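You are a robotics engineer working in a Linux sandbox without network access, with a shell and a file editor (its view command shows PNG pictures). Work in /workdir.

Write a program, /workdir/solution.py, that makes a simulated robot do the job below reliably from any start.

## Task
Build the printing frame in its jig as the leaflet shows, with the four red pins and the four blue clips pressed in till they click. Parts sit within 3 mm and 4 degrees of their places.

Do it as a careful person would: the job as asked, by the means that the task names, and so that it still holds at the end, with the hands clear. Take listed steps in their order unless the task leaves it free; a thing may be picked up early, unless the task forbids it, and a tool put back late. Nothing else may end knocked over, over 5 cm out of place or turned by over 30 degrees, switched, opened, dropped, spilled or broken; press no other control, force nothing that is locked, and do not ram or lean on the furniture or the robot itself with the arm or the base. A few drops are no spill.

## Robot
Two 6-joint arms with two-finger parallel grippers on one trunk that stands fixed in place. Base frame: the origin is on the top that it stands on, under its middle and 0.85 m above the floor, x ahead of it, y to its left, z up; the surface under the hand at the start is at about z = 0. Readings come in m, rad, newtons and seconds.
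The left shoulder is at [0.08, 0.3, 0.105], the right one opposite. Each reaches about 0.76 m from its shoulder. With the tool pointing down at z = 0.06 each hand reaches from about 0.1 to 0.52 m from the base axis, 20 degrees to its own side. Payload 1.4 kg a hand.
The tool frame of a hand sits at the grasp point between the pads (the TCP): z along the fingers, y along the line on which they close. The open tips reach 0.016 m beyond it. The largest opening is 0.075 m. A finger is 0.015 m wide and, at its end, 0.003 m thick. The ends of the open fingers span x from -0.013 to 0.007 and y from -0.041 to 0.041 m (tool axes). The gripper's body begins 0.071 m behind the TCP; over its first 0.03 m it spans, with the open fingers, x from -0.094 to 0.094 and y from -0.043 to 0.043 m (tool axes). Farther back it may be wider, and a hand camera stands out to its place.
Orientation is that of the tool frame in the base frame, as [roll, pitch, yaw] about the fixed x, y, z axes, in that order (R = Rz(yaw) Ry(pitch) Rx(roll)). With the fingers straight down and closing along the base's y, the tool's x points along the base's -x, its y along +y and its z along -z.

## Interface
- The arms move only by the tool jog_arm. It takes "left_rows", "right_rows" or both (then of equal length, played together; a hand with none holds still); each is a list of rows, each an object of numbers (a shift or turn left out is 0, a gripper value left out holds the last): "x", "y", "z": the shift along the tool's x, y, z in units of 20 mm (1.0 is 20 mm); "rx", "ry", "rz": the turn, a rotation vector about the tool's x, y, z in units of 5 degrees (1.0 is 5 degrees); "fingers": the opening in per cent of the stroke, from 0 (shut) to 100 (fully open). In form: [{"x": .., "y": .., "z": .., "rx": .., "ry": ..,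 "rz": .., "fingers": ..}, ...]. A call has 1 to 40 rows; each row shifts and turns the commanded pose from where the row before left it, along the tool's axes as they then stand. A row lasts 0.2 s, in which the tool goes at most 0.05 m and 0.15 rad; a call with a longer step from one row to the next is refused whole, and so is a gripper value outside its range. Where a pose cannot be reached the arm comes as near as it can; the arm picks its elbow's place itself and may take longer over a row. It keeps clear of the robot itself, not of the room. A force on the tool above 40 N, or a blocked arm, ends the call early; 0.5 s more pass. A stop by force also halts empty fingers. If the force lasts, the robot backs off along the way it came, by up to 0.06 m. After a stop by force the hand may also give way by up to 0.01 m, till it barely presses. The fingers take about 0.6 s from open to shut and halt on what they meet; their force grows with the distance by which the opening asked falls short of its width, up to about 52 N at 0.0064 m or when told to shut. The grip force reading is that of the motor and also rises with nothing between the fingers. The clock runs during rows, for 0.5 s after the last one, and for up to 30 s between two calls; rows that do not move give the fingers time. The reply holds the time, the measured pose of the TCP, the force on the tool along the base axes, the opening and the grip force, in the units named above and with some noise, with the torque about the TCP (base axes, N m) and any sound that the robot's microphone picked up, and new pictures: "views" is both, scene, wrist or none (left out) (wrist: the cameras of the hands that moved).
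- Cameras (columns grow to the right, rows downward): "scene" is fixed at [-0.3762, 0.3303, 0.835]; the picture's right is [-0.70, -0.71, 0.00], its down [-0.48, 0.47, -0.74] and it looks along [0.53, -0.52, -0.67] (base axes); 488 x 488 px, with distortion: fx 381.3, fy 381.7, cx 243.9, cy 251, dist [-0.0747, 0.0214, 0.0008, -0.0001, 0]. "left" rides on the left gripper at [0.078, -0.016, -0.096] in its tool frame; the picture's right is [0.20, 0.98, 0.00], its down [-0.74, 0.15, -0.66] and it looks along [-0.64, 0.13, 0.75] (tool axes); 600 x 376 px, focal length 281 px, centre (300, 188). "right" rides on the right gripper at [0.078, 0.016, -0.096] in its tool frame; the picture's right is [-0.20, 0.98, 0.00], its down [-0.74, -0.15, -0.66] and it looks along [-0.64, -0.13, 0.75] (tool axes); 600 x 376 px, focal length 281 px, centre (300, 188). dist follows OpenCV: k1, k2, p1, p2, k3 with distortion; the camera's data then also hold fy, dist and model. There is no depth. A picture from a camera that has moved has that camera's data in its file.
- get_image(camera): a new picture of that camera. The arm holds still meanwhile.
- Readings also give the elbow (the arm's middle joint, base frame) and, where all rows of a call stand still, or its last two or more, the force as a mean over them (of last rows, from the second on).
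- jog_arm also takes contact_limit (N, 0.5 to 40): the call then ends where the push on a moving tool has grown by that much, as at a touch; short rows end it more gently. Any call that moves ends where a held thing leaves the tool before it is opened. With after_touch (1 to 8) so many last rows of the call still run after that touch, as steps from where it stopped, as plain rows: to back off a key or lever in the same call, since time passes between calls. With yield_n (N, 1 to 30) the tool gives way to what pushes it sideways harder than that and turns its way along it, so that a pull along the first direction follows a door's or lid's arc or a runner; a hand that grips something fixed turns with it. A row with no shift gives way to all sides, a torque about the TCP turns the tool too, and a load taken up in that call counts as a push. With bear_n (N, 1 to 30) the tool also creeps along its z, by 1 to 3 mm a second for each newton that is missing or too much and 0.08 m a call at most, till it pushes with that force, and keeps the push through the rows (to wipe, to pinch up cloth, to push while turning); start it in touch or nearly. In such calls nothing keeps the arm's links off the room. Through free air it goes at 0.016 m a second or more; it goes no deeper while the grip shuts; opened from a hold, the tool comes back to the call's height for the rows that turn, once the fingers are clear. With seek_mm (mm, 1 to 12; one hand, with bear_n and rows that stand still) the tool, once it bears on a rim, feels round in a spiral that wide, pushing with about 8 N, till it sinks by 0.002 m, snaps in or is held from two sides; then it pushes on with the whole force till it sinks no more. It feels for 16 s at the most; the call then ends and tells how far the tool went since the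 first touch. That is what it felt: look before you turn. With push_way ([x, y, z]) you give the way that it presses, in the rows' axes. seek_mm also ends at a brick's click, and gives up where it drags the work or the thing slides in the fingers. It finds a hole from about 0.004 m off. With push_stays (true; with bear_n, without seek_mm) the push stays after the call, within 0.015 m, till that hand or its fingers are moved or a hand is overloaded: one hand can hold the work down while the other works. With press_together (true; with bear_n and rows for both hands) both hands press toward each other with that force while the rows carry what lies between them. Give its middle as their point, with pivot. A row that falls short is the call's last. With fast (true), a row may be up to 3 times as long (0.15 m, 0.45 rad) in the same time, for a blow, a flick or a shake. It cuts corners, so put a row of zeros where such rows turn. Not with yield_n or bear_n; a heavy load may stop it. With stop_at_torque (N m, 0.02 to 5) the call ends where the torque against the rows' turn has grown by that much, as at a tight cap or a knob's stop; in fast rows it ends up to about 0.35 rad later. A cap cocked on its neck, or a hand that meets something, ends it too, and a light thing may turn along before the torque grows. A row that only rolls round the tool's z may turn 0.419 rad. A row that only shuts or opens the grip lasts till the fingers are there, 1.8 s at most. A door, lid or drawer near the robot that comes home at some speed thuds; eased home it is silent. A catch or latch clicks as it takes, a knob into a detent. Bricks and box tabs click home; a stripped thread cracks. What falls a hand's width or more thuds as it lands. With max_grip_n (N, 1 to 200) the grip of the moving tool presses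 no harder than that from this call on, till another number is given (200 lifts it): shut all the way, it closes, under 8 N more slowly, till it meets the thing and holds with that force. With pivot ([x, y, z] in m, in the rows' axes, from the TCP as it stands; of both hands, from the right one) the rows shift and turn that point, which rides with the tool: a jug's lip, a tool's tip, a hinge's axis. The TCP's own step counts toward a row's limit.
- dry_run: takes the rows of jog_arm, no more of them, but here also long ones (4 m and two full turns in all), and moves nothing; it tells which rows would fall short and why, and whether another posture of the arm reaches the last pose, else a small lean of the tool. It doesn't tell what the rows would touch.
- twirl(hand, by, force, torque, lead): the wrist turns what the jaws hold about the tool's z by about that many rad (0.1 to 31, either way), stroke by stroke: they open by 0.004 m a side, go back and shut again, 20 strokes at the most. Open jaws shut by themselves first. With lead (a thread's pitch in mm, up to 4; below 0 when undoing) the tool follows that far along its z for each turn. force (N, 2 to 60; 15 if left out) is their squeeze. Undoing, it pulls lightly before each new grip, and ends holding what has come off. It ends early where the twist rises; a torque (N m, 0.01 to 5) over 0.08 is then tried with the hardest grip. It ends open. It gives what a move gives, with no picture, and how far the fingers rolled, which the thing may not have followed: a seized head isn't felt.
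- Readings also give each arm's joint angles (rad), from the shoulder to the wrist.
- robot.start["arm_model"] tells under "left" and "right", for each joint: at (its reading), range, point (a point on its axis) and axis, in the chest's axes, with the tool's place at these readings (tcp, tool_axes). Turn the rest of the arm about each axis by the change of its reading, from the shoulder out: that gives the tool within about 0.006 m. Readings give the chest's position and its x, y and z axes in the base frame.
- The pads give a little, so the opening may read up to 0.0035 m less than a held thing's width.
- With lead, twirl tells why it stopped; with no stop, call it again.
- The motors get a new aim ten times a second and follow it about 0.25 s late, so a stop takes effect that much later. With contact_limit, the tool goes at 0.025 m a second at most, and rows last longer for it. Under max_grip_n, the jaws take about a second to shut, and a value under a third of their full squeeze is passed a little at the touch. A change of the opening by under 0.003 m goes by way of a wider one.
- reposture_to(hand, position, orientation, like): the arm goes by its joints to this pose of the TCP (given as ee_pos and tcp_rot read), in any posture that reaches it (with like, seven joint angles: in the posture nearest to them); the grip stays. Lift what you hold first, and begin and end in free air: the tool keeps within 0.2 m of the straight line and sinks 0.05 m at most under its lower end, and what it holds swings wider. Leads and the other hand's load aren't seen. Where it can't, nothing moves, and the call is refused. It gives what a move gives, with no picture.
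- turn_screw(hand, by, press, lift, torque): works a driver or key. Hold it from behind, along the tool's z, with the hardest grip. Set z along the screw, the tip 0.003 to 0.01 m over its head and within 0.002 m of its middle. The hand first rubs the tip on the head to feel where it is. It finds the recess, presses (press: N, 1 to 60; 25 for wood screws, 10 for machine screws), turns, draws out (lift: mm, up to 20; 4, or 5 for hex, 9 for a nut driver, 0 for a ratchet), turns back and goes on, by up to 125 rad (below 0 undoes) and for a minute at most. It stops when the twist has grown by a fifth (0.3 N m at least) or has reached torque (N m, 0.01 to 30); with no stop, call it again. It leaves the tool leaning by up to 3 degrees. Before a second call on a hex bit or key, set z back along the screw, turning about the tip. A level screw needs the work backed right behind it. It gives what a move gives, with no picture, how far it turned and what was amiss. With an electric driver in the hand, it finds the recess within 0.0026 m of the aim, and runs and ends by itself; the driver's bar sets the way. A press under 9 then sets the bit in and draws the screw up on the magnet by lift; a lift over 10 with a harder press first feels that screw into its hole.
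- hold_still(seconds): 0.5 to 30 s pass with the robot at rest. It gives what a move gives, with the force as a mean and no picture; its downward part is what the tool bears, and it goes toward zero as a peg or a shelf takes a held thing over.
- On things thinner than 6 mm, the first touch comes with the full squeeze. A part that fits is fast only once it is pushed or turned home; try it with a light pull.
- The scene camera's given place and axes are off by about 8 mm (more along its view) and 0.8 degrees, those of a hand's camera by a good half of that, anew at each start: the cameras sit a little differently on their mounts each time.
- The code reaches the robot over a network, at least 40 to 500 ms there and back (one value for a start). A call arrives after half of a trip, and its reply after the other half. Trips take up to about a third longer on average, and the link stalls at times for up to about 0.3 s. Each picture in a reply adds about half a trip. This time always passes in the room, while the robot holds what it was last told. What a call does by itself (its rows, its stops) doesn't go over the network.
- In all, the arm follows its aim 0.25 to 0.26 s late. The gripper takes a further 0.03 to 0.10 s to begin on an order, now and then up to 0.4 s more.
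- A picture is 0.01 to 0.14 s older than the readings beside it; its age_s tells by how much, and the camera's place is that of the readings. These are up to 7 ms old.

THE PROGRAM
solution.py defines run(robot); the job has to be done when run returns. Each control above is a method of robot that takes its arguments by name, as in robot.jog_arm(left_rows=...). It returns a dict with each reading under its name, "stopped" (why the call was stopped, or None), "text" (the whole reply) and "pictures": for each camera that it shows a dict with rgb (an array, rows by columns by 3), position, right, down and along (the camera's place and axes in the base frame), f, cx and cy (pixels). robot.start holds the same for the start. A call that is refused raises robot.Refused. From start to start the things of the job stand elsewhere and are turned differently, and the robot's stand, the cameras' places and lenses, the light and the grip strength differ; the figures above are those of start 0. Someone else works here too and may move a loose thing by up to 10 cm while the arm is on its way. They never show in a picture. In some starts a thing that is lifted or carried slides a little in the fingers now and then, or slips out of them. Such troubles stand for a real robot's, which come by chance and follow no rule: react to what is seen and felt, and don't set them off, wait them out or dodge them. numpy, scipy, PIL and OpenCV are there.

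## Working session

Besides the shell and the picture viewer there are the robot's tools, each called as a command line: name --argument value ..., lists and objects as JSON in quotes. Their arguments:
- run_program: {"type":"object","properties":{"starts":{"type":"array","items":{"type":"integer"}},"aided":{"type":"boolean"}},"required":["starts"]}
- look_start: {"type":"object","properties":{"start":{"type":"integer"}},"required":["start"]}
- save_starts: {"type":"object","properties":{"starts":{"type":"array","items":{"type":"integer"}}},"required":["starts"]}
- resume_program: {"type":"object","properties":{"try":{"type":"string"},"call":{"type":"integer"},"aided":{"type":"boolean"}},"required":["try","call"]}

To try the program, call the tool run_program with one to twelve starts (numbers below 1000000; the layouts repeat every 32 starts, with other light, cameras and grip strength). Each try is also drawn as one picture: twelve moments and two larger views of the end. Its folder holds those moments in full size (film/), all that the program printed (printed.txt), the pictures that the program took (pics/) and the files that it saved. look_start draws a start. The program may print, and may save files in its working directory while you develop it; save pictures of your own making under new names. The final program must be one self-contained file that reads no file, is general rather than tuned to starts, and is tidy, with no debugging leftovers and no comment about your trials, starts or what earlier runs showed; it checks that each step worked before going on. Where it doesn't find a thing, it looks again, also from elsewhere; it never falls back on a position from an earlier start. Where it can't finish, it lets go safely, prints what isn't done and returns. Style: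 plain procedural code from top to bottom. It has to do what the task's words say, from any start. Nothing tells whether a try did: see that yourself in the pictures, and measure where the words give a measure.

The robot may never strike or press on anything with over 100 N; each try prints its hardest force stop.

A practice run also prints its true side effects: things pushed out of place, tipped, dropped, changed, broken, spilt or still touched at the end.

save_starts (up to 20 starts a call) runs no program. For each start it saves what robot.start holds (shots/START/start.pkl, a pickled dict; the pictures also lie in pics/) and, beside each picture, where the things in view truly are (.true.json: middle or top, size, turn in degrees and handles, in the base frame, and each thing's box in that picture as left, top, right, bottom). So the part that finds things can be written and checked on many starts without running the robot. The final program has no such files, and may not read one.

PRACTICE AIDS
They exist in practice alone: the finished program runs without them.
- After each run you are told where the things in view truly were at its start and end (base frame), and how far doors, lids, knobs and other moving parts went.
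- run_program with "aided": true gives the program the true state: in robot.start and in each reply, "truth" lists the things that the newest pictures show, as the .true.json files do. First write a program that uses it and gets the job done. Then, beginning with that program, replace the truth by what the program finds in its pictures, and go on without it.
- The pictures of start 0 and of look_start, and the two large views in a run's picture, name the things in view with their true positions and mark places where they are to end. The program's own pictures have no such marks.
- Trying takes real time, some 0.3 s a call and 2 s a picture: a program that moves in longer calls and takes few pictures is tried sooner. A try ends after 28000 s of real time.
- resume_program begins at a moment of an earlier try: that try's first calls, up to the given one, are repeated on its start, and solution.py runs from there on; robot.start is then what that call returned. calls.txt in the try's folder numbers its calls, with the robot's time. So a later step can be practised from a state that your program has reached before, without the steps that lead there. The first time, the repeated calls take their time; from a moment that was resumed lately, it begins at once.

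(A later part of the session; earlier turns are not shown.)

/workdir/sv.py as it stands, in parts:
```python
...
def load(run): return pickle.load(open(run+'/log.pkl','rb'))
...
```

```bash
cd /workdir; cat src/80* src/40* src/35*
```

```text
# ---------------------------------------------------------------- the job

ORDER = ("long bar", "short bar", "pin", "mesh", "clip")


def new_job(robot):
    job = SimpleNamespace(arms=[new_arm(robot, name) for name in ("right", "left")], jig=None, parts=[],
                          ground=None, last_loss=None)
    for arm in job.arms:
        arm.walls = walls_round((0.25, -0.3))
    return job


def free_hands(job):
    """After a mishap: puts back what a hand still holds, and lifts the hands clear."""
    for arm in job.arms:
        if arm.load and arm.gap < 4 * MM:
            arm.load.pose = tool_of(arm) @ arm.grip
            lose(job, arm.load)
            arm.load = None
        if arm.load:
            travel(arm, backed_off(arm.picked_at, 30 * MM))
            drive(arm, line(arm, tool_of(arm), raised(arm.picked_at, 0.5 * MM), 5 * MM), free=False)
            let_go(arm)
        elif not arm.parked and lowest(tool_of(arm), bulk(arm)) < CARRY_HEIGHT:
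            let_go(arm)


def move_part(job, part, seats):
    """Takes a loose part into the first seat, or else to a place from which that can be done."""
    course = pick(job, part, seats)
    goal = best_goal(job, course.arm, seats, course)
    if goal.seat:
        put_in(job, course.arm, goal)
        if goal.seat is seats[0]:
            check_seat(job, look(course.arm), part, goal.seat)
    else:
        put_down(job, course.arm, goal)


def fill_seat(job, seats):
    """Gets a part home in the first of these seats, trying anew after mishaps."""
    seat, part, mishap = seats[0], None, None
    for _ in range(12):
        try:
            free_hands(job)
            if job.last_loss is not None or not loose(job, seat.kind) and not part:
                search(job, [seat.kind])
            if not any(part is other for other in job.parts):
                part = choose_part(job, loose(job, seat.kind), seats)
            if not part.seat:
                move_part(job, part, seats)
            if part.seat and WAYS_IN[part.kind].catch:
                press(job, part)
            if part.seat:
                part.home = True
                return
        except (Stuck, job.arms[0].robot.Refused) as trouble:
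            mishap = trouble
            if part:
                part.failures += 1
                part.seat = None if part.failures % 2 == 0 else part.seat
                part = part if part.seat or near_seat(part, seat) else None
    raise Stuck(mishap)


def near_seat(part, seat):
    return length(middle(part) - placed(seat_pose(seat), part.shape.middle)) < 30 * MM


def run(robot):
    job = new_job(robot)
    try:
        survey(job)
        for kind in ORDER:
            seats = seats_for(job, kind)
            for first in range(len(seats)):
                fill_seat(job, seats[first:])
    except (Stuck, robot.Refused) as trouble:
        print("Gave up:", trouble)
    finish(job)


def finish(job):
    """Lets go, takes the hands clear, and tells what is left undone."""
    for step, subject in [(free_hands, job)] + [(park, arm) for arm in job.arms]:
        try:
            step(subject)
        except (Stuck, job.arms[0].robot.Refused) as trouble:
            print("The hands may not be clear:", trouble)
    undone = {kind: KINDS[kind].count - sum(part.home for part in stock(job, kind)) for kind in ORDER}
    print("Not fitted: " + ", ".join(f"{count} x {kind}" for kind, count in undone.items() if count)
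          if any(undone.values()) else "The frame is built.")
# ---------------------------------------------------------------- finding the parts

SPOTS = np.array([(x, y, 0.02) for x in np.arange(0.04, 0.7, 0.03) for y in np.arange(-0.82, 0.4, 0.03)
                  if 0.1 < np.hypot(x - FOOT[0], abs(y) - FOOT[1]) < 0.66])
NEARNESS = np.exp(-(length(SPOTS[:, None] - SPOTS) / 0.06) ** 2) / 12


def stock(job, kind):
    return [part for part in job.parts if part.kind == kind]


def loose(job, kind):
    return [part for part in stock(job, kind) if not part.seat]


def lacking(job, kind):
    return KINDS[kind].count - len(stock(job, kind))


def look_over(job, wants, arm=None):
    """Takes the picture that shows most of the spots that are still wanted, and lowers their wants."""
    focus = (NEARNESS @ wants).argmax()
    arm = arm or job.arms[int(SPOTS[focus, 1] > 0)]
    foot = np.array([FOOT[0], FOOT[1] * arm.side, 0])
    target = foot + (SPOTS[focus] - foot) * max(1, 0.22 / length(SPOTS[focus] - foot))
    tools, angles, _ = viewpoints(arm, target, (0.22, 0.28, 0.34, 0.42))
    worth = sight_worth(tools @ camera_on(arm, arm.errors), SPOTS)
    best = np.argmax(worth @ wants * (1 - 0.04 * length(angles - angles_of(arm))))
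    wants *= 1 - np.maximum(0.8 * worth[best], 3 * NEARNESS[focus])
    make_way(job, arm)
    travel(arm, tools[best], opening=0, picture=True)
    return look(arm)


def open_spots(job):
    return 1.0 * (job.arms[0].walls[cells(SPOTS)] < 0)


def survey(job):
    """Calibrates each arm, has it look over its side of the table, and notes the parts and the boards."""
    right, left = job.arms
    park(left)
    find_jig(job, right)
    right.walls = left.walls = walls_round(job.jig.pose[:2, 3])
    views = []
    for arm in job.arms:
        make_way(job, arm)
        views += calibrate(job, arm, np.array([0.05, 0.05, 0.2]) * (arm is right))
        wants = open_spots(job) * ((SPOTS[:, 1] > 0) == (arm is left))
        wants *= np.prod([1 - 0.6 * sight_worth(view.camera, SPOTS) for view in views], 0)
        while (NEARNESS @ wants).max() > 0.2:
            views.append(look_over(job, wants, arm))
    job.ground = board_heights(views)
    for kind in KINDS:
        job.parts += find_parts(job, views, kind, [4 * MM])[:lacking(job, kind)]


def search(job, kinds):
    """Looks for the missing parts of these kinds: first where one was last known, then all over the table."""
    wants, views = open_spots(job), []
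    if job.last_loss is not None:
        wants *= 1 + 8 * np.exp(-(length(SPOTS[:, :2] - job.last_loss) / 0.14) ** 2)
    while any(lacking(job, kind) for kind in kinds) and (NEARNESS @ wants).max() > 0.08:
        views.append(look_over(job, wants))
        near = sorted(views, key=lambda view: length(view.camera[:2, 3] - views[-1].camera[:2, 3]))[:4]
        for kind in (kind for kind in kinds if lacking(job, kind)):
            job.parts += find_parts(job, near, kind, np.array([4, 18, 38]) * MM)[:lacking(job, kind)]
    job.last_loss = None
# ---------------------------------------------------------------- looking

def camera_on(arm, errors):
    return nudged(arm.mount, errors[MOUNT])


def aim_view(arm, view):
    """Gives a view the poses that follow from the arm's calibration as it now stands."""
    view.tool = true_tool(arm, arm.errors, view.readings, view.way)
    view.camera = view.tool @ camera_on(arm, arm.errors)
    return view


def look(arm):
    """The picture that came with the last move, or else a new one."""
    if arm.picture is None:
        send(arm, [], picture=True)
    picture, arm.picture = arm.picture, None
    hand = [walls_of(points) for points in finger_parts(arm.gap) + [box_corners(HAND_BODY[0])]]
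    view = aim_view(arm, SimpleNamespace(
        rgb=picture["rgb"], focal=picture["f"], centre=np.array([picture["cx"], picture["cy"]]) - 0.5, keyed={},
        readings=arm.readings, way=arm.way, hand=hand))
    grey = np.median(view.rgb[cv2.erode(1 - unblocked(view), np.ones((41, 41))) > 0.9] + 3.0, axis=0)
    view.rgb = np.float32(view.rgb * np.clip(grey.mean() / grey, 0.85, 1.15))
    return view


def viewpoints(arm, target, distances, above_centre=0.3):
    """Reachable tool poses that show the target above the fingers, their angles and the sight's slant."""
    slants = [(0, 0)] + [(slant * DEG, side) for slant in (15, 30, 45, 58) for side in np.arange(12) * np.pi / 6]
    grid = np.array([(*s, spin, d) for s in slants for spin in np.arange(18) * np.pi / 9 for d in distances])
    slant, side, spin, distance = grid.T
    sight = Rotation.from_euler("ZYZ", np.c_[side, np.pi - slant, spin])
    cameras = np.tile(np.eye(4), (len(grid), 1, 1))
    cameras[:, :3, :3] = (sight * Rotation.from_rotvec((-above_centre, 0, 0))).as_matrix()
    cameras[:, :3, 3] = target - sight.apply((0, 0, 1)) * distance[:, None]
    tools = cameras @ inverse(camera_on(arm, arm.errors))
    angles = angles_for(arm, tools)
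    good = (joint_room(arm, angles) > 0.06) & (np.abs(angles[:, 4] - np.pi / 2) < 0.8) & (tools[:, 2, 2] < -0.4)
    good[good] = clash(np.maximum(widened(arm.walls, 25), CLEAR_HEIGHT), tools[good], bulk(arm)) < 0
    good &= ~crowds(arm, tools)
    return tools[good], angles[good], slant[good]


def sight_worth(cameras, points):
    """How well each camera pose shows each point past the shut fingers: 1 from straight above and near."""
    rays = points - cameras[..., None, :3, 3]
    across, down, depth = np.moveaxis(rays @ cameras[..., :3, :3], -1, 0)
    across, down = np.abs(across) / np.maximum(depth, 0.01), down / np.maximum(depth, 0.01)
    shown = (across < 1) & (np.abs(down) < 0.6) & (across > 0.62 * down + 0.17)
    return shown * (rays[..., 2] / length(rays)) ** 2 * np.minimum(1, 0.3 / length(rays)) ** 2


def look_at(arm, target, distance, avoid=()):
    """Looks at a point from as steeply above as the arm can, and from elsewhere than the views to avoid."""
    tools, angles, slant = viewpoints(arm, target, distance * np.array([0.75, 1, 1.2, 1.5, 2]))
    if not len(tools):
        raise Stuck(f"the {arm.name} arm has no place to look from")
    eyes = (tools @ camera_on(arm, arm.errors))[:, :3, 3]
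    cost = slant + 2 * np.abs(np.log(length(eyes - target) / distance)) + 0.1 * length(angles - angles_of(arm))
    for view in avoid:
        cost += 1.5 * np.exp(-(length(eyes - view.camera[:3, 3]) / (0.4 * distance)) ** 2)
    travel(arm, tools[cost.argmin()], opening=0 if arm.load is None else None, picture=True)
    return look(arm)


# ---------------------------------------------------------------- calibration on the jig

def camera_slopes(arm, view):
    """How the view's camera moves, in its own axes, for one spread of each error."""
    def camera(errors):
        return true_tool(arm, errors, view.readings, view.way) @ camera_on(arm, errors)
    here = camera(arm.errors)
    return np.array([between(here, camera(arm.errors + step)) for step in np.diag(ERROR_SPREAD) * 0.01]).T / 0.01


def carried_over(frame):
    """Turns a small step in the axes of a pose's parent into the same step in the pose's axes."""
    back = frame[:3, :3].T
    return np.block([[back, back @ np.cross(frame[:3, 3], np.eye(3))], [np.zeros((3, 3)), back]])


def adjust(arm, sightings, jig, jig_doubt):
    """Fits the arm's errors, and the jig's place on the table, to all the arm's sightings of the jig."""
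    noise = np.diag(np.array([0.3, 0.3, 0.3, 1.2, 1.2, 1.2]) ** 2) * 1e-6
    for _ in range(3):
        information = np.eye(33)
        pull = np.r_[(USUAL_ERRORS - arm.errors) / ERROR_SPREAD, 0, 0, 0]
        for view, seen, certainty in sightings:
            expected = inverse(aim_view(arm, view).camera) @ jig.pose
            carry = carried_over(expected)
            slope = np.c_[-carry @ camera_slopes(arm, view), np.eye(6)[:, [0, 1, 5]] * jig_doubt]
            weight = np.linalg.inv(np.linalg.inv(certainty / 4 + np.eye(6)) + carry @ noise @ carry.T)
            misfit = between(expected, seen)
            if len(sightings) > 3:
                weight /= 1 + misfit @ weight @ misfit / 40
            information += slope.T @ weight @ slope
            pull += slope.T @ weight @ misfit
        step = np.linalg.solve(information, pull)
        arm.errors = arm.errors + step[:30] * ERROR_SPREAD
        jig.pose = nudged(jig.pose, np.eye(6)[:, [0, 1, 5]] @ (step[30:] * jig_doubt))


def plate_guesses(views, count):
    area = np.array([(0.02, -0.65), (0.62, 0.35)])
    found = patches_like(from_above(views, BROWN, PLATE * MM, area), area, (0.29, 0.23), 12 * MM, count)
    return [flat_pose(x, y, 0, yaw) for score, x, y, yaw in found if score > 0.2]


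def sight_jig(view, guess):
    """The jig's pose in a view of an arm that may still be far off, or None."""
    doubt, best = np.array([0.015, 0.015, 0.015, 0.06, 0.06, 0.08]), None
    starts = [guess] + [nudged(g, (0, 0, 0, 0, 0, np.pi * (g[:3, 0] @ guess[:3, 0] < 0))) for g in plate_guesses([view], 1)]
    for start, reach in itertools.product(starts, (0, 12, 30)):
        rough = fit(SHAPES["plate"], [view], start, doubt, reach).pose if reach else start
        seen = fit(SHAPES["jig"], [view], rough, doubt, 8)
        if best is None or seen.hits > best.hits:
            best = seen
        if best.quality > 0.8:
            break
    return best if best.quality > 0.6 and best.hits > 90 else None


def find_jig(job, arm):
    views = []
    for x, y in 2 * [(0.3, -0.17), (0.3, -0.3), (0.3, -0.05)]:
        views.append(look_at(arm, np.array([x, y, 0]), 0.33, views))
        for guess in plate_guesses(views, 2):
            seen = sight_jig(views[-1], guess)
            if seen:
                job.jig = new_part("jig", flat_pose(*seen.pose[:2, 3], 0, yaw_of(seen.pose)))
                return
    raise Stuck("the jig was not found")


def calibrate(job, arm, jig_doubt):
    """Looks at the jig from postures that differ as much as can be, and fits the arm's errors to what it sees."""
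    sightings, postures = [], [angles_of(arm)]
    stops = np.array([body.mean(0) for body in SHAPES["jig"].bodies[:-1]])
    for _ in range(16):
        tools, angles, slant = viewpoints(arm, job.jig.pose[:3, 3], (0.24, 0.28, 0.32, 0.37), 0.25)
        shown = (sight_worth(tools @ camera_on(arm, arm.errors), placed(job.jig.pose, stops)) > 0).sum(1)
        fresh = np.min([length((angles - posture) * (1, 1, 1, 2, 2, 0.7)) for posture in postures], 0)
        best = np.argmax(fresh - 0.4 * np.clip(9 - shown, 0, None) - 3 * np.clip(slant - 46 * DEG, 0, None))
        postures.append(angles[best])
        travel(arm, tools[best], opening=0, picture=True)
        view = look(arm)
        seen = sight_jig(view, job.jig.pose)
        if seen:
            sightings.append((view, inverse(view.camera) @ seen.pose, seen.information))
            adjust(arm, sightings, job.jig, jig_doubt)
        if len(sightings) == 8:
            return [aim_view(arm, view) for view, _, _ in sightings]
    raise Stuck(f"the {arm.name} arm could not be calibrated on the jig")
```

resume_program --try "019_start1" --call 364 --aided true

```text
start 1: the program ran to its end; ended at 1319 s after 177 calls; force stops 0; side effects: none; picture: runs/020_start1/film.png
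truly, at the start (base frame, m): long frame bar middle [0.197, -0.364, 0.024], turned -93.0 degrees; short frame bar middle [0.405, -0.269, 0.02], turned 177.0 degrees; long frame bar middle [0.248, -0.366, 0.024], turned 87.0 degrees; short frame bar middle [0.452, -0.327, 0.02], turned 4.0 degrees; yellow mesh panel middle [0.427, 0.245, 0.016], turned -90.0 degrees; red corner pin middle [0.215, 0.338, 0.017], turned -152.0 degrees; blue mesh clip middle [0.532, -0.498, 0.009], turned 11.0 degrees; red corner pin middle [0.225, 0.214, 0.017], turned -35.0 degrees; blue mesh clip middle [0.343, -0.451, 0.013], turned -8.0 degrees; red corner pin middle [0.18, 0.184, 0.017], turned -108.0 degrees; red corner pin middle [0.529, 0.213, 0.017], turned 54.0 degrees; blue mesh clip middle [0.624, -0.369, 0.005], turned -26.0 degrees; mesh panel board middle [0.387, 0.245, 0.016], turned -90.0 degrees; front panel of the first station middle [0.127, -0.682, 0.0], its own corners [[0.088, -0.524, 0.0], [0.084, -0.825, 0.0], [0.19, -0.849, 0.0], [0.202, -0.53, 0.0]], 100% lying open; middle panel of the first station middle [0.29, -0.697, 0.0], its own corners [[0.25, -0.541, 0.0], [0.247, -0.84, 0.0], [0.351, -0.86, 0.0], [0.364, -0.55, 0.0]], 100% lying open; back panel of the first station middle [0.446, -0.701, 0.0], its own corners [[0.406, -0.548, 0.0], [0.403, -0.844, 0.0], [0.508, -0.861, 0.0], [0.517, -0.557, 0.0]], 100% lying open
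truly, at the end (base frame, m): long frame bar middle [0.398, -0.051, 0.032], turned 90.0 degrees; short frame bar middle [0.312, 0.065, 0.028], turned 180.0 degrees; long frame bar middle [0.227, -0.05, 0.032], turned -90.0 degrees; short frame bar middle [0.312, -0.165, 0.028], turned -1.0 degrees; yellow mesh panel middle [0.313, -0.05, 0.044], turned -90.0 degrees; red corner pin middle [0.398, 0.064, 0.035], turned 148.0 degrees; blue mesh clip middle [0.532, -0.498, 0.009], turned 11.0 degrees; red corner pin middle [0.227, 0.065, 0.035], turned -58.0 degrees; blue mesh clip middle [0.343, -0.451, 0.013], turned -8.0 degrees; red corner pin middle [0.398, -0.166, 0.035], turned 134.0 degrees; blue mesh clip middle [0.464, -0.431, 0.013], turned 164.0 degrees; red corner pin middle [0.228, -0.163, 0.046], turned -27.0 degrees; blue mesh clip middle [0.386, -0.108, 0.05], turned 90.0 degrees; frame jig middle [0.312, -0.05, 0.013], turned -90.0 degrees; small squeegee middle [0.237, 0.57, 0.034], turned -90.0 degrees; frame bar board middle [0.336, -0.37, 0.004], turned -93.0 degrees
too many: the clip does not sit in its place
```

```bash
cd /workdir; grep -v " drive\|  jig\|found\|fit jig" runs/020_start1/trace.txt | cut -c1-120
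```

```text
364 0s plan pin 205 339 15 tilt 5 left cost 1.0 g 296 tooltilt 6 open 34 18
366 944s   fit pin pic 366 q0.94/39 -0.1 -2.2 0.9 | -5.7 0.2 -0.1
366 944s plan pin 205 339 16 tilt 0 left cost 1.1 g 360 tooltilt 0 open 34 18
368 954s   fit pin pic 368 q1.00/38 0.7 -0.9 0.2 | -0.2 -0.9 -0.1
368 954s plan pin 205 339 16 tilt 0 left cost 1.1 g 360 tooltilt 0 open 34 18
372 961s   fit pin pic 372 q1.00/27 -0.4 -0.7 -0.3 | -1.4 -0.3 0.0
372 961s   grip gap 16.3 mid 0.9 -0.5 20.8
372 961s goal 386 66 26 seat
373 969s   fit pin pic 373 q1.00/26 -0.4 -0.4 0.0 | -0.3 0.1 0.0
373 969s   grip gap 16.3 mid 0.9 -0.5 20.8
373 969s   fit short bar pic 373 q0.90/232 1.1 1.2 -0.2 | -0.0 0.1 -0.9
373 969s   at -1.3 2.4 31.4 | 0.0 -0.2 0.9
374 971s   fit pin pic 374 q1.00/25 -0.8 -0.1 0.1 | -0.0 0.6 0.0
374 971s   grip gap 16.3 mid 1.1 -0.6 20.7
374 971s   fit short bar pic 374 q0.92/229 -0.1 -0.0 -0.2 | -0.0 0.0 -0.0
374 971s   at 1.0 0.4 20.1 | 0.1 0.1 0.1
381 981s   fit pin pic 381 q1.00/14 -0.5 -0.4 0.2 | -0.5 0.0 0.0
381 981s   grip gap 16.3 mid 1.1 -0.6 20.5
381 981s   fit short bar pic 381 q0.85/228 -0.7 0.1 -0.0 | -0.0 -0.0 -0.2
381 981s   at 0.0 -0.4 1.1 | 0.1 -0.7 0.2
381 981s sits pin True 0.0 -0.4 1.1 | 0.1 -0.7 0.2
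383 985s   fit pin pic 383 q1.00/31 0.6 0.2 1.2 | -0.1 0.2 -0.0
383 985s sits pin True 0.7 0.6 1.0 | 0.7 -0.3 120.1
383 985s press left tilt 12
388 996s   push 391.9 57.4 74.3 [-0.8, 0.8, 13.7]
389 997s SOUND snap
389 997s   push 389.0 60.4 66.1 [-2.0, 0.4, 18.3]
390 998s   push 388.8 59.9 65.2 [-1.3, -0.8, 21.0]
392 1002s CHECKPOINT pin
392 1002s plan pin 215 215 16 tilt 0 left cost 0.4 g 396 tooltilt 0 open 34 18
393 1008s   fit pin pic 393 q1.00/37 -0.3 -1.2 0.5 | 0.1 -0.6 -0.0
393 1008s plan pin 214 214 16 tilt 0 left cost 0.4 g 396 tooltilt 0 open 34 18
397 1015s   fit pin pic 397 q0.88/22 -0.2 -0.3 -0.4 | -0.8 -0.7 -0.0
397 1015s   grip gap 16.3 mid 0.9 -0.3 22.2
397 1015s goal 216 66 27 seat
398 1020s   fit pin pic 398 q0.95/22 0.1 -0.4 -0.3 | -0.0 -0.1 0.0
398 1020s   grip gap 16.3 mid 0.7 -0.3 22.6
398 1020s   fit short bar pic 398 q0.94/127 -0.5 0.9 -0.0 | 0.0 -0.0 0.3
398 1020s   at -0.3 0.6 29.2 | 0.6 -0.4 0.0
399 1022s   fit pin pic 399 q0.99/23 0.1 -0.4 -0.1 | -0.2 -0.4 0.0
399 1022s   grip gap 16.3 mid 0.5 -0.3 22.7
399 1022s   fit short bar pic 399 q0.97/129 -0.0 -0.0 -0.1 | 0.0 -0.0 0.0
399 1022s   at 1.0 -1.9 19.0 | -0.7 -0.6 -0.1
406 1032s   fit pin pic 406 q0.75/9 -0.1 -0.4 -0.0 | -0.3 -0.1 0.0
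406 1032s   grip gap 16.3 mid 0.5 -0.3 22.7
406 1032s   fit short bar pic 406 q0.99/130 0.1 -0.1 -0.1 | 0.0 -0.0 0.0
406 1032s   at 0.5 -0.0 0.8 | -0.4 -0.4 0.2
406 1032s sits pin True 0.5 -0.0 0.8 | -0.4 -0.4 0.2
408 1036s   fit pin pic 408 q1.00/31 0.4 0.3 1.1 | 0.2 0.1 0.0
408 1036s sits pin True -0.2 0.4 1.1 | 0.2 -0.6 160.0
408 1036s press left tilt 12
414 1045s   push 219.4 57.7 76.4 [-0.9, 1.3, 14.2]
415 1047s SOUND snap
415 1047s   push 216.9 60.6 68.7 [0.9, -1.0, 17.1]
416 1048s   push 216.5 60.6 68.2 [-0.4, -1.1, 21.0]
418 1052s CHECKPOINT pin
418 1052s plan mesh 417 245 14 tilt 0 left cost 0.6 g 36 tooltilt 0 open 30 2
419 1058s   fit mesh pic 419 q0.75/119 -1.6 2.5 3.7 | 2.3 -0.3 0.2
419 1058s plan mesh 415 244 18 tilt 3 left cost 0.6 g 36 tooltilt 3 open 30 2
428 1072s   fit mesh pic 428 q0.76/84 0.0 -0.1 0.1 | -0.2 0.3 0.3
428 1072s   grip gap 11.1 mid 3.0 -97.9 13.6
428 1072s goal 300 -51 36 seat
429 1079s   fit mesh pic 429 q0.83/91 0.2 -2.6 -3.3 | -2.1 0.6 -0.1
429 1079s   grip gap 11.1 mid 1.1 -97.7 17.4
429 1079s   at 0.6 -1.4 14.6 | -1.7 -0.0 0.0
430 1080s   fit mesh pic 430 q0.87/96 0.6 -1.2 -0.7 | -0.5 0.6 0.0
430 1080s   grip gap 11.1 mid -0.2 -97.3 19.1
430 1080s   at 0.6 -1.3 6.4 | -0.9 -0.1 -0.2
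437 1090s   fit mesh pic 437 q0.87/96 0.7 -0.2 0.9 | -0.0 0.5 0.1
437 1090s   grip gap 11.1 mid -0.3 -97.3 19.2
437 1090s   at -1.7 -1.9 2.3 | -0.3 0.4 0.3
437 1090s sits mesh False -1.7 -1.9 2.3 | -0.3 0.4 0.3
438 1091s   fit mesh pic 438 q0.86/95 0.6 -0.2 0.7 | -0.1 0.6 0.1
438 1091s   grip gap 11.1 mid -0.4 -97.3 19.3
438 1091s   at 0.1 -0.6 11.5 | 0.0 0.0 0.3
445 1101s   fit mesh pic 445 q0.87/95 0.6 -0.3 0.6 | -0.2 0.5 0.1
445 1101s   grip gap 11.1 mid -0.5 -97.3 19.7
445 1101s   at 0.4 -0.4 1.1 | -0.5 -0.1 -0.1
445 1101s sits mesh True 0.4 -0.4 1.1 | -0.5 -0.1 -0.1
447 1104s   fit mesh pic 447 q0.79/126 1.1 -0.0 -1.9 | 0.5 0.0 0.2
447 1104s sits mesh True 1.5 -0.4 -0.9 | 0.1 -0.1 0.1
447 1104s   fit mesh pic 447 q0.78/133 -0.2 0.7 -0.0 | 0.0 0.0 -0.1
447 1104s CHECKPOINT mesh
447 1104s plan clip 518 -500 10 tilt 7 right cost 4.3 g 24 tooltilt 21 open 38 2
450 1120s   fit clip pic 450 q0.98/137 2.8 0.4 -0.0 | -0.6 -0.4 0.1
450 1120s plan clip 521 -499 10 tilt 6 right cost 4.4 g 24 tooltilt 22 open 38 2
451 1122s SHORT  as far as the arm can: row 3 (row 3: joint 4 at its end (1 is at the shoulder); short by 0.004 m and 0.
452 1123s STUCK the right arm was stopped: it could not follow
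452 1123s plan clip 611 -372 2 tilt 2 right cost 6.9 g 98 tooltilt 28 open 38 2
453 1127s   fit clip pic 453 q0.99/140 -2.4 0.0 1.9 | 2.3 0.4 -0.0
453 1127s plan clip 613 -372 4 tilt 0 right cost 6.0 g 96 tooltilt 28 open 38 2
460 1139s   fit clip pic 460 q0.79/86 -0.7 0.7 -1.8 | 0.2 -0.1 -0.0
460 1139s   grip gap 20.7 mid 1.1 -0.7 15.0
460 1139s goal 381 -102 45 seat
461 1147s   fit clip pic 461 q0.90/88 -0.2 1.0 -0.1 | 0.8 0.1 0.0
461 1147s   grip gap 20.7 mid 1.0 -0.9 15.1
461 1147s   fit long bar pic 461 q0.59/49 -0.3 -1.0 -0.1 | 0.0 -0.0 -0.1
461 1147s   at 1.5 -1.3 20.8 | 0.7 0.0 -0.2
462 1149s   fit clip pic 462 q0.94/96 0.5 0.8 0.2 | 0.3 -0.1 0.0
462 1149s   grip gap 20.7 mid 1.3 -0.8 14.7
462 1149s   fit long bar pic 462 q0.64/35 0.1 -0.2 0.0 | 0.0 0.0 0.1
462 1149s   at -1.4 1.2 9.7 | -2.0 -0.1 0.5
465 1154s   fit clip pic 465 q0.98/98 -0.2 0.8 -0.1 | 0.1 0.0 0.2
465 1154s   grip gap 20.7 mid 1.2 -0.8 14.9
465 1154s   fit long bar pic 465 q0.61/37 -0.0 -0.5 -0.0 | 0.0 -0.0 -0.3
465 1154s   at -1.7 0.2 -0.7 | -0.0 0.5 0.2
465 1154s sits clip False -1.7 0.2 -0.7 | -0.0 0.5 0.2
466 1155s   fit clip pic 466 q0.92/92 -0.4 1.0 -0.2 | 0.7 0.1 0.1
466 1155s   grip gap 20.7 mid 0.9 -0.9 15.3
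466 1155s   fit long bar pic 466 q0.52/41 9.4 0.1 -0.2 | 0.0 -0.0 0.2
466 1155s   at 6.3 -1.1 12.7 | 0.5 0.7 -0.1
467 1157s   fit clip pic 467 q0.92/94 0.1 0.9 0.0 | 0.4 -0.0 0.2
467 1157s   grip gap 20.7 mid 1.0 -0.9 15.2
467 1157s   fit long bar pic 467 q0.32/33 0.1 0.4 -0.0 | -0.0 -0.0 0.0
467 1157s   at 2.1 -1.0 6.7 | -0.7 -0.1 -0.0
473 1166s   fit clip pic 473 q0.96/97 -0.0 1.0 -0.0 | 0.7 0.0 0.1
473 1166s   grip gap 20.7 mid 1.0 -0.9 15.2
473 1166s   fit long bar pic 473 q0.38/35 -0.1 1.4 -0.0 | -0.0 -0.0 -0.0
473 1166s   at -0.6 -0.6 0.9 | 0.3 -0.1 -0.4
473 1166s sits clip True -0.6 -0.6 0.9 | 0.3 -0.1 -0.4
475 1170s   fit clip pic 475 q0.94/132 -0.3 0.2 -0.3 | -0.8 1.1 0.3
475 1170s sits clip True 0.9 0.4 0.6 | -1.6 -0.7 179.9
475 1170s press right tilt 12
479 1178s   push 382.7 -88.2 72.5 [1.1, -0.5, 16.0]
480 1179s   push 381.8 -88.2 70.9 [0.0, 0.3, 22.5]
481 1181s   push 380.9 -88.7 69.2 [-1.2, -0.4, 25.7]
482 1182s   push 380.6 -88.7 67.3 [-0.2, 0.0, 27.4]
483 1184s   push 380.5 -88.7 64.4 [-0.3, 0.9, 31.0]
484 1185s   push 380.7 -88.6 63.9 [-0.6, 0.6, 33.6]
485 1186s   push 380.9 -88.6 63.4 [0.3, 0.5, 36.2]
487 1190s STUCK the clip did not click
487 1190s press right tilt 12
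491 1197s   push 382.8 -89.0 72.5 [-1.0, 0.2, 14.6]
492 1198s   push 382.4 -89.0 71.3 [-0.7, 0.2, 20.1]
493 1200s   push 381.2 -89.9 69.2 [-0.8, 0.8, 25.1]
494 1201s   push 380.8 -89.7 65.5 [-1.2, 1.0, 27.8]
495 1202s   push 381.0 -89.9 64.3 [-1.4, 0.3, 29.8]
496 1204s   push 381.5 -89.8 63.9 [-1.2, 0.6, 34.0]
497 1205s   push 381.6 -89.7 63.3 [-1.7, 1.1, 34.4]
499 1209s STUCK the clip did not click
499 1209s plan clip 382 -93 50 tilt 0 right cost 1.0 g 0 tooltilt 0 open 38 2
500 1212s   fit clip pic 500 q0.43/53 -0.6 -3.9 -4.0 | 26.9 1.0 0.7
500 1212s STUCK the clip is no longer where it was
501 1216s plan clip 390 -94 48 tilt 33 right cost 6.4 g 140 tooltilt 2 open 75 2
502 1226s   fit clip pic 502 q0.96/155 -1.1 -0.1 0.7 | 0.9 0.5 -0.7
502 1226s plan clip 390 -95 48 tilt 34 right cost 6.4 g 140 tooltilt 1 open 75 2
506 1234s   fit clip pic 506 q0.74/94 -0.5 0.3 1.3 | 1.6 0.5 -0.3
506 1234s   grip gap 58.8 mid 1.5 -0.5 12.7
506 1234s goal 382 -93 45 seat
507 1240s   fit clip pic 507 q0.95/127 -0.6 -0.5 -0.2 | -1.0 0.5 -0.3
507 1240s   grip gap 58.8 mid 1.3 -0.6 13.1
507 1240s   fit long bar pic 507 q0.37/89 -8.6 0.7 -0.1 | 0.1 0.0 0.3
507 1240s   at -1.0 0.2 21.6 | -0.5 0.3 0.0
508 1242s   fit clip pic 508 q0.96/129 -0.5 1.0 0.2 | -0.6 0.4 0.1
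508 1242s   grip gap 58.8 mid 2.0 -0.4 12.3
508 1242s   fit long bar pic 508 q0.40/66 -8.6 1.7 -0.3 | -0.0 0.1 0.6
508 1242s   at 0.3 2.2 7.8 | -0.6 -0.2 0.8
511 1247s   fit clip pic 511 q0.93/123 -0.7 -1.2 -0.3 | 0.7 0.4 -0.4
511 1247s   grip gap 58.8 mid 1.1 -0.7 13.2
511 1247s   fit long bar pic 511 q0.45/52 -8.0 1.9 -0.4 | 0.1 0.1 0.6
511 1247s   at -1.2 -3.0 1.2 | 0.1 0.1 -1.0
511 1247s sits clip False -1.2 -3.0 1.2 | 0.1 0.1 -1.0
512 1249s   fit clip pic 512 q0.95/128 -0.8 -0.3 -0.1 | -0.4 0.5 -0.4
512 1249s   grip gap 58.8 mid 1.0 -0.7 13.4
512 1249s   fit long bar pic 512 q0.52/113 -34.2 -1.2 0.0 | 0.1 0.0 0.5
512 1249s   at 32.0 -2.3 14.5 | -0.6 0.0 -1.5
513 1252s   fit clip pic 513 q0.92/121 -0.7 0.2 0.0 | -0.0 0.5 -0.4
513 1252s   grip gap 58.8 mid 1.1 -0.7 13.3
513 1252s   fit long bar pic 513 q0.58/93 9.6 0.2 -0.3 | 0.0 -0.0 0.1
513 1252s   at -9.1 0.8 9.4 | 0.3 0.4 -0.0
514 1254s   fit clip pic 514 q0.88/115 -0.5 0.7 0.2 | -0.1 0.5 -0.2
514 1254s   grip gap 58.8 mid 1.5 -0.5 12.7
514 1254s   fit long bar pic 514 q0.52/91 -0.3 1.5 -0.3 | 0.0 0.0 0.1
514 1254s   at -0.6 -1.4 7.9 | -0.2 0.3 -0.2
521 1264s   fit clip pic 521 q0.89/116 -0.7 -0.6 -0.1 | 0.6 0.4 -0.4
521 1264s   grip gap 58.8 mid 1.1 -0.7 13.2
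521 1264s   fit long bar pic 521 q0.46/65 9.7 1.5 -0.2 | 0.1 0.0 0.1
521 1264s   at 0.1 -0.8 1.1 | 0.5 -0.0 -0.3
521 1264s sits clip True 0.1 -0.8 1.1 | 0.5 -0.0 -0.3
523 1269s   fit clip pic 523 q0.46/81 0.2 2.7 -2.4 | -1.3 -0.2 0.5
523 1269s STUCK the clip is not seen in its place
524 1278s plan clip 374 -118 49 tilt 26 right cost 2.3 g 0 tooltilt 26 open 38 2
525 1284s   fit clip pic 525 q0.97/136 0.8 -1.8 -1.9 | -3.3 0.0 0.0
525 1284s plan clip 376 -117 48 tilt 29 right cost 4.7 g 109 tooltilt 29 open 68 2
526 1289s   fit clip pic 526 q0.81/106 -1.1 -0.5 0.6 | -2.5 -0.2 0.2
526 1289s plan clip 376 -118 49 tilt 31 right cost 5.1 g 109 tooltilt 31 open 68 2
532 1300s   fit clip pic 532 q0.75/105 -0.5 0.2 -0.6 | 1.8 0.4 -0.1
532 1300s   grip gap 58.8 mid 1.6 -0.5 12.9
532 1300s goal 382 -118 45 seat
533 1304s   fit clip pic 533 q0.66/89 -0.6 -0.1 0.6 | -3.3 1.5 -0.9
533 1304s   grip gap 58.8 mid 1.7 -0.5 12.2
533 1304s   fit long bar pic 533 q0.40/104 9.6 -0.8 -0.0 | 0.1 -0.0 -0.5
533 1304s   at 0.6 0.5 22.2 | -3.5 1.2 -0.8
534 1307s   fit clip pic 534 q0.72/98 -0.6 -0.1 0.0 | -1.1 0.4 -0.3
534 1307s   grip gap 58.8 mid 1.7 -0.5 12.2
534 1307s   fit long bar pic 534 q0.52/99 9.8 -0.3 -0.1 | 0.1 -0.0 -0.5
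534 1307s   at -9.2 -0.2 7.6 | -1.3 -1.2 1.3
535 1308s   fit clip pic 535 q0.83/113 -0.6 -0.1 -0.5 | 0.8 0.8 -0.2
535 1308s   grip gap 58.8 mid 1.6 -0.5 12.6
535 1308s   fit long bar pic 535 q0.47/101 0.7 -0.1 -0.0 | 0.0 -0.0 0.1
535 1308s   at -0.2 -2.0 8.1 | 0.5 0.3 -0.3
539 1315s   fit clip pic 539 q0.82/112 -0.6 -0.1 0.1 | -0.8 0.8 -0.3
539 1315s   grip gap 58.8 mid 1.5 -0.5 12.5
539 1315s   fit long bar pic 539 q0.48/75 -0.1 -0.7 -0.0 | 0.0 0.0 -0.1
539 1315s   at -0.7 1.1 0.9 | -0.6 0.1 0.0
539 1315s sits clip True -0.7 1.1 0.9 | -0.6 0.1 0.0
541 1318s   fit clip pic 541 q0.69/109 -0.4 8.0 -1.0 | -6.7 -1.5 0.1
541 1318s sits clip False -1.1 9.1 -0.2 | -7.3 -1.4 0.2
541 1318s STUCK the clip does not sit in its place
```

View /workdir/runs/020_start1/film.png

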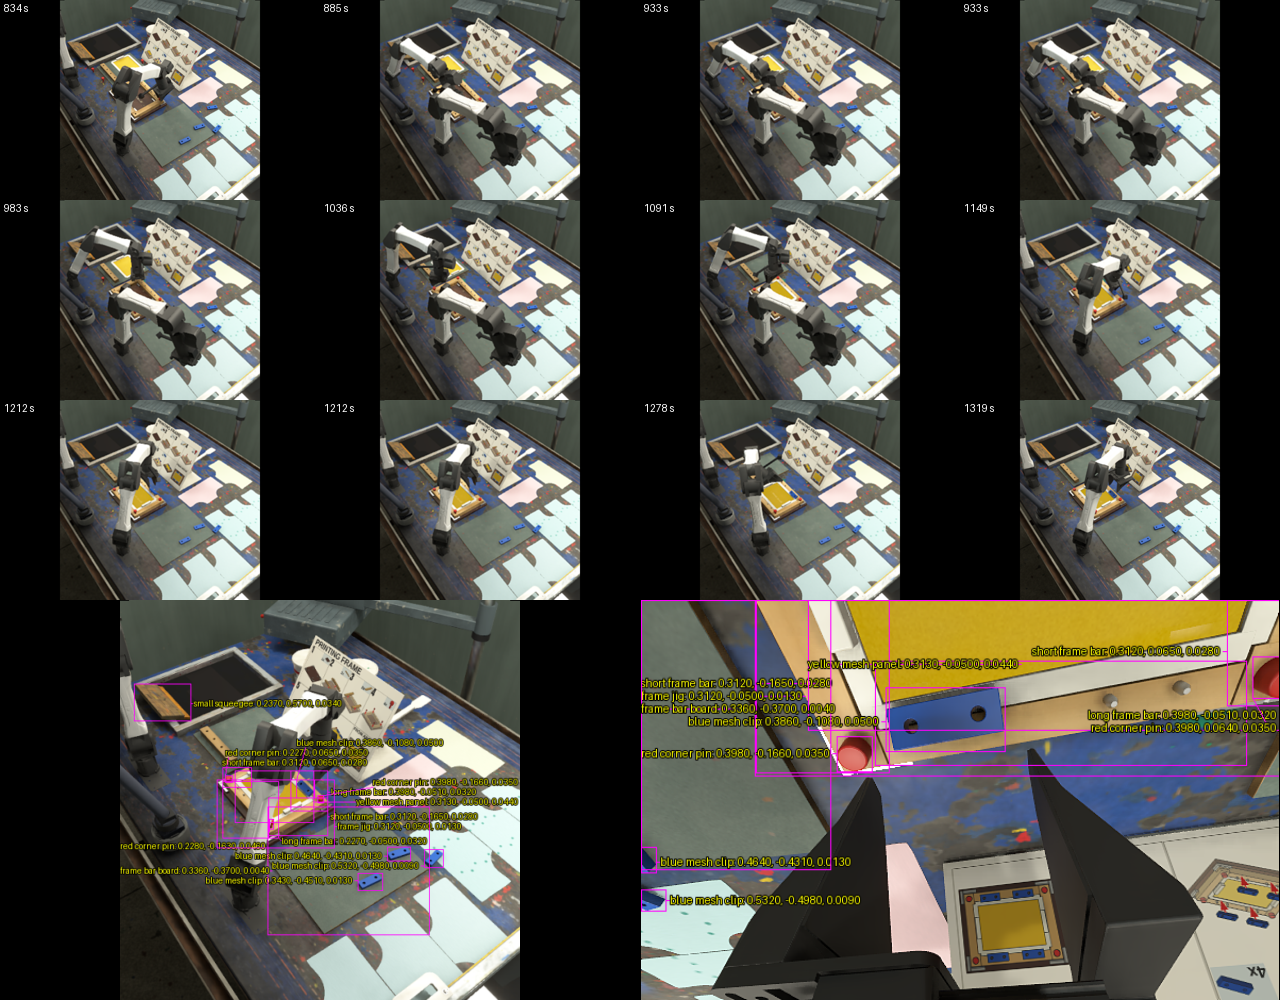

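```bash
cd /workdir; cat sv.py; ls runs/020_start1/pics | head -100 | tr '\n' ' '; grep -v " drive\|  jig\|found\|fit jig" runs/019_start1/trace.txt | cut -c1-120 | tail -75
```

```text
# python3 sv.py run pic[,pic..] [scale] : overlays of the fits made in these pictures
from dbg import *
def load(run): return pickle.load(open(run+'/log.pkl','rb'))
def view_of(run,L,n,f=None):
    e=[e for e in L if e[0]=='view' and e[1]==n][0]; d=e[3]
    fs=sorted(glob.glob(run+'/pics/*.png'),key=lambda f:int(f.split('/')[-1].split('_')[0])); ns=[x[1] for x in L if x[0]=='call' and x[3].get('views')=='wrist']
    p=fs[ns.index(n)-len(ns)]
    v=SimpleNamespace(rgb=cv2.imread(p)[...,::-1].copy(),keyed={},hand_doubt=1.5*MM,n=n,**d)
    v.hand=[walls_of(q) for q in finger_parts(v.gap)+[box_corners(HAND_BODY[0])]]
    grey=np.median(v.rgb[cv2.erode(1-unblocked(v),np.ones((41,41)))>.9]+3.0,axis=0); v.rgb=np.float32(v.rgb*np.clip(grey.mean()/grey,.85,1.15))
    if f: v.tool,v.camera=f['tool'],f['camera']
    return v
def oth(f): return [new_part(k,p) for k,p in f['others']]
def overlay(run,L,n,s=2,which='pose'):
    v=view_of(run,L,n); im=cv2.resize(u8(v),None,fx=s,fy=s,interpolation=cv2.INTER_CUBIC)
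    for e in L:
        if e[0]=='fit' and e[1]==n:
            f=e[3]; v.tool,v.camera=f['tool'],f['camera']; p,nn,k,_=visible_edges(v,SHAPES[f['kind']],f[which],oth(f))
            if not len(p): continue
            px,_=project(v,placed(f[which],p)); m,t,_=find_edges(v,px,nn,k,2)
            for a,mm,tt in zip(px,m,t):
                c=(0,255,0) if tt>.5 and abs(mm)<.9 else (255,0,255) if tt>.5 else (255,255,0)
                cv2.circle(im,tuple(((a+.5)*s*16-8).astype(int)),18,c,-1,cv2.LINE_AA,4)
    cv2.putText(im,run[5:]+' '+str(n),(5,20),0,.6,(255,255,255)); return im
if __name__=='__main__':
    ims=[]; s=1.5; which='pose'; a=sys.argv[1:]
    if a[0][0]=='-': s=float(a[0][1:]); a=a[1:]
    if a[0]=='guess': which='guess'; a=a[1:]
    for run,ns in zip(a[::2],a[1::2]):
        run=glob.glob('runs/*'+run)[0]; L=load(run); ims+=[overlay(run,L,int(n),s,which) for n in ns.split(',')]
    sheet(ims,W=int(min(len(ims),max(1,1800//int(600*s)))*600*s))
416_left.json 416_left.png 418_left.json 418_left.png 422_left.json 422_left.png 423_left.json 423_left.png 424_left.json 424_left.png 431_left.json 431_left.png 434_left.json 434_left.png 435_left.json 435_left.png 444_left.json 444_left.png 448_left.json 448_left.png 449_left.json 449_left.png 450_left.json 450_left.png 457_left.json 457_left.png 459_left.json 459_left.png 461_left.json 461_left.png 471_left.json 471_left.png 480_left.json 480_left.png 481_left.json 481_left.png 482_left.json 482_left.png 489_left.json 489_left.png 490_left.json 490_left.png 498_left.json 498_left.png 500_left.json 500_left.png 503_right.json 503_right.png 504_right.json 504_right.png 506_right.json 506_right.png 513_right.json 513_right.png 514_right.json 514_right.png 515_right.json 515_right.png 519_right.json 519_right.png 520_right.json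 520_right.png 521_right.json 521_right.png 527_right.json 527_right.png 529_right.json 529_right.png 530_right.json 530_right.png 542_right.json 542_right.png 554_right.json 554_right.png 556_right.json 556_right.png 557_right.json 557_right.png 561_right.json 561_right.png 562_right.json 562_right.png 563_right.json 563_right.png 566_right.json 566_right.png 567_right.json 567_right.png 568_right.json 568_right.png 569_right.json 569_right.png 576_right.json 576_right.png 578_right.json 578_right.png 579_right.json 579_right.png 581_right.json 581_right.png 533 1433s plan pin 206 339 18 tilt 0 left cost 0.9 g 368 tooltilt 10 open 34 18
535 1443s   fit pin pic 535 q1.00/43 0.1 -0.1 -1.0 | -1.2 -1.2 0.1
535 1443s plan pin 205 340 17 tilt 0 left cost 0.9 g 368 tooltilt 10 open 34 18
540 1452s   fit pin pic 540 q1.00/29 -0.1 -1.5 -0.4 | -2.0 -0.2 -0.1
540 1452s   grip gap 16.3 mid 1.5 -0.6 22.1
540 1452s goal 386 66 39 seat
541 1459s   fit pin pic 541 q1.00/29 -0.5 -0.6 0.1 | -0.7 0.3 -0.1
541 1459s   grip gap 16.3 mid 1.4 -0.6 22.1
541 1459s   fit short bar pic 541 q0.09/15 0.7 -0.3 -0.1 | 0.0 -0.0 0.1
541 1459s   at 1.1 -0.5 29.2 | -0.3 -0.3 0.7
542 1461s   fit pin pic 542 q0.97/28 -0.8 -0.2 0.1 | -0.2 0.7 -0.1
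542 1461s   grip gap 16.3 mid 1.5 -0.6 22.0
542 1461s   fit short bar pic 542 q0.06/13 0.1 -0.9 -0.1 | 0.0 -0.0 0.2
542 1461s   at 0.6 0.0 15.4 | 0.4 0.0 -0.2
545 1466s   fit pin pic 545 q1.00/14 -0.3 -0.7 -0.1 | -0.7 -0.1 -0.0
545 1466s STUCK the pin is not seen in the fingers
549 1480s plan pin 206 338 19 tilt 3 left cost 0.8 g 116 tooltilt 8 open 34 18
551 1490s   fit pin pic 551 q0.94/38 -0.6 1.5 -0.5 | 3.6 1.4 0.0
551 1490s plan pin 206 338 18 tilt 0 left cost 0.9 g 368 tooltilt 10 open 34 18
553 1500s   fit pin pic 553 q1.00/43 0.5 -0.3 -1.1 | -1.3 -1.1 0.2
553 1500s plan pin 206 338 17 tilt 0 left cost 0.9 g 368 tooltilt 10 open 34 18
557 1507s   fit pin pic 557 q1.00/31 0.4 -1.2 -0.9 | -1.5 -1.1 0.0
557 1507s   grip gap 16.3 mid 2.2 -0.3 22.5
557 1507s goal 386 66 39 seat
558 1514s   fit pin pic 558 q1.00/31 -0.1 -0.4 -0.1 | -0.2 -0.3 -0.0
558 1514s   grip gap 16.3 mid 2.0 -0.3 22.6
558 1514s   fit short bar pic 558 q0.14/17 0.4 -0.3 -0.0 | 0.0 -0.0 0.1
558 1514s   at 0.7 -1.5 29.3 | -0.5 0.0 0.3
559 1516s   fit pin pic 559 q1.00/30 -0.4 -0.0 0.0 | 0.2 0.2 -0.0
559 1516s   grip gap 16.3 mid 2.1 -0.3 22.5
559 1516s   fit short bar pic 559 q0.08/13 -0.1 -0.8 -0.1 | 0.0 -0.0 0.1
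559 1516s   at 0.2 -0.6 15.3 | 0.1 0.3 -0.1
566 1526s   fit pin pic 566 q0.93/13 -0.3 -0.5 -0.0 | -0.6 -0.1 -0.0
566 1526s STUCK the pin is not seen in the fingers
570 1541s plan pin 205 338 18 tilt 2 left cost 0.9 g 116 tooltilt 9 open 34 18
572 1550s   fit pin pic 572 q0.90/37 -0.6 1.8 -0.2 | 2.9 1.9 0.1
572 1550s plan pin 205 339 18 tilt 0 left cost 0.9 g 368 tooltilt 10 open 34 18
574 1560s   fit pin pic 574 q1.00/42 0.0 -0.2 -1.2 | -1.2 -1.2 0.1
574 1560s plan pin 204 339 17 tilt 0 left cost 0.9 g 368 tooltilt 10 open 34 18
578 1568s   fit pin pic 578 q1.00/29 0.1 -1.6 -0.7 | -2.0 -0.5 -0.1
578 1568s   grip gap 16.3 mid 1.8 -0.5 23.2
578 1568s goal 386 66 39 seat
579 1575s   fit pin pic 579 q1.00/30 -0.5 -0.6 0.1 | -0.7 0.1 -0.0
579 1575s   grip gap 16.3 mid 1.7 -0.6 23.1
579 1575s   fit short bar pic 579 q0.09/16 -0.1 -0.1 -0.0 | 0.0 -0.0 0.1
579 1575s   at -0.9 -2.6 29.6 | -0.4 -0.2 0.3
580 1577s   fit pin pic 580 q0.97/28 -0.7 -0.2 0.0 | 0.0 0.6 -0.0
580 1577s   grip gap 16.3 mid 1.8 -0.6 23.1
580 1577s   fit short bar pic 580 q0.06/10 -0.2 -0.6 -0.0 | 0.0 -0.0 0.1
580 1577s   at -1.1 -1.5 16.4 | 0.2 -0.1 -0.3
587 1588s   fit pin pic 587 q1.00/12 -0.3 -0.7 -0.2 | -0.6 -0.0 -0.0
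587 1588s STUCK the pin is not seen in the fingers
591 1602s plan pin 205 340 19 tilt 2 left cost 0.8 g 116 tooltilt 8 open 34 18
593 1612s   fit pin pic 593 q0.95/39 -0.5 1.1 -0.5 | 3.7 2.2 0.1
593 1612s plan pin 206 339 19 tilt 0 left cost 0.9 g 368 tooltilt 10 open 34 18
595 1621s   fit pin pic 595 q0.96/41 -0.1 0.4 -1.4 | -1.5 -1.2 0.2
595 1621s plan pin 205 340 17 tilt 0 left cost 0.9 g 368 tooltilt 10 open 34 18
600 1630s   fit pin pic 600 q1.00/31 0.4 -1.3 -1.3 | -1.6 -1.1 -0.0
600 1630s   grip gap 16.3 mid 2.0 -0.3 22.7
600 1630s goal 386 66 39 seat
601 1637s   fit pin pic 601 q0.94/29 -0.1 -0.3 -0.1 | -0.1 -0.2 -0.0
601 1637s   grip gap 16.3 mid 1.8 -0.3 22.8
601 1637s   fit short bar pic 601 q0.07/14 -0.3 -0.2 0.0 | 0.0 -0.0 0.1
601 1637s   at -2.5 -2.4 27.9 | -0.1 0.0 0.2
602 1639s   fit pin pic 602 q0.97/30 -0.2 -0.1 -0.1 | 0.2 -0.1 -0.0
602 1639s   grip gap 16.3 mid 1.8 -0.3 22.9
602 1639s   fit short bar pic 602 q0.08/12 0.1 -0.6 -0.0 | 0.0 -0.0 0.1
602 1639s   at -2.2 -2.0 15.1 | 0.3 0.1 -0.5
603 1640s   fit pin pic 603 q0.96/29 -0.2 -0.1 -0.0 | 0.2 0.1 -0.0
603 1640s   grip gap 16.3 mid 1.8 -0.3 22.9
603 1640s   fit short bar pic 603 q0.06/12 0.2 -0.8 -0.1 | 0.0 -0.0 0.1
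603 1640s   at -1.6 -2.2 17.9 | -0.3 0.1 -0.5
610 1650s   fit pin pic 610 q1.00/14 -0.3 -0.5 0.0 | -0.7 -0.1 -0.0
610 1650s STUCK the pin is not seen in the fingers
610 1650s STUCK the pin is not seen in the fingers
```

```bash
cd /workdir; export OMP_NUM_THREADS=1; grep -v " drive\|  jig\|found\|fit jig" runs/019_start1/trace.txt | cut -c1-120 | awk '$1>=300 && $1<=366' | grep -v "  fit\|grip gap"; python3 sv.py -1.4 020_start1 462,473,475,487,500,502 2>&1 | tail -3
```

```text
318 0s press right tilt 6
322 844s   push 387.4 -166.0 71.2 [1.0, -0.4, 14.7]
323 845s SOUND snap
323 845s   push 387.9 -165.6 64.9 [-0.6, -1.1, 16.5]
324 847s   push 388.0 -165.6 64.4 [0.8, -0.3, 20.3]
326 851s plan pin 514 211 20 tilt 0 left cost 1.8 g 24 tooltilt 28 open 34 18
328 867s plan pin 518 211 15 tilt 0 left cost 2.7 g 32 tooltilt 35 open 34 18
334 877s goal 215 -166 27 seat
335 884s   at -0.5 1.6 31.0 | -0.2 0.3 -0.5
336 886s   at -0.0 -0.8 17.0 | -0.4 0.2 0.1
343 897s   at 2.4 -0.0 2.6 | 0.2 -0.1 -0.0
343 897s sits pin True 2.4 -0.0 2.6 | 0.2 -0.1 -0.0
345 901s sits pin True 0.9 -1.0 2.3 | -0.5 -1.0 -79.9
345 901s press left tilt 28
349 908s   push 215.3 -176.0 62.2 [0.3, -1.6, 8.4]
350 909s   push 214.8 -176.7 55.7 [0.3, -4.6, 12.3]
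351 911s   push 214.1 -176.6 50.2 [0.2, -2.5, 14.0]
352 912s   push 213.1 -175.6 45.8 [0.3, -4.4, 18.3]
353 914s   push 212.4 -176.4 42.6 [0.7, -4.2, 21.7]
354 916s STOPPED stopped in row 4 (left hand): the arm was blocked (hand on something outside); the commanded pose is no
355 916s STUCK the left arm was stopped: stopped in row 4 (left hand): the arm was blocked (hand on something outside); 
357 920s press left tilt 28
361 927s SOUND snap
361 927s   push 217.1 -173.2 61.5 [0.8, -2.0, 7.4]
362 928s   push 216.4 -173.3 55.9 [-1.1, -3.4, 15.2]
364 933s CHECKPOINT pin
364 933s plan pin 205 339 15 tilt 5 left cost 0.8 g 296 tooltilt 6 open 34 18
366 944s plan pin 205 340 16 tilt 0 left cost 0.9 g 368 tooltilt 10 open 34 18
    e=[e for e in L if e[0]=='view' and e[1]==n][0]; d=e[3]
      ~~~~~~~~~~~~~~~~~~~~~~~~~~~~~~~~~~~~~~~~~~^^^
IndexError: list index out of range
```

```bash
cd /workdir; ls runs/020_start1 runs/019_start1; head -5 runs/020_start1/calls.txt; sed -n '360,368p' runs/020_start1/calls.txt; tail -2 runs/020_start1/calls.txt; python3 - <<'E'
import pickle
L=pickle.load(open('runs/019_start1/log.pkl','rb'))
last=None
for e in L:
    if e[0]=='call' and 'truth' in e[4] and 330<e[1]:
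        s=[(t['name'][:9],t.get('middle')) for t in e[4]['truth'] if 'pin' in t['name'] and t.get('middle') and t['middle'][1]<-0.1]
        if s and s!=last: print(e[1],s); last=s
E
```

```text
runs/019_start1:
calls.txt
ck_364.pkl
film
film.png
log.pkl
pics
printed.txt
solution.py
trace.txt

runs/020_start1:
calls.txt
ck_392.pkl
ck_418.pkl
ck_447.pkl
film
film.png
log.pkl
pics
printed.txt
solution.py
trace.txt
1 6.5 s jog_arm
2 13.3 s jog_arm
3 22.6 s jog_arm
4 27.3 s jog_arm
5 32.7 s jog_arm
360 925.6 s jog_arm
361 927.1 s jog_arm
362 928.5 s jog_arm
363 930.1 s jog_arm
364 933.0 s jog_arm
365 942.0 s jog_arm
366 943.8 s jog_arm
367 952.7 s jog_arm
368 953.8 s jog_arm
540 1316.2 s jog_arm
541 1318.5 s jog_arm
```

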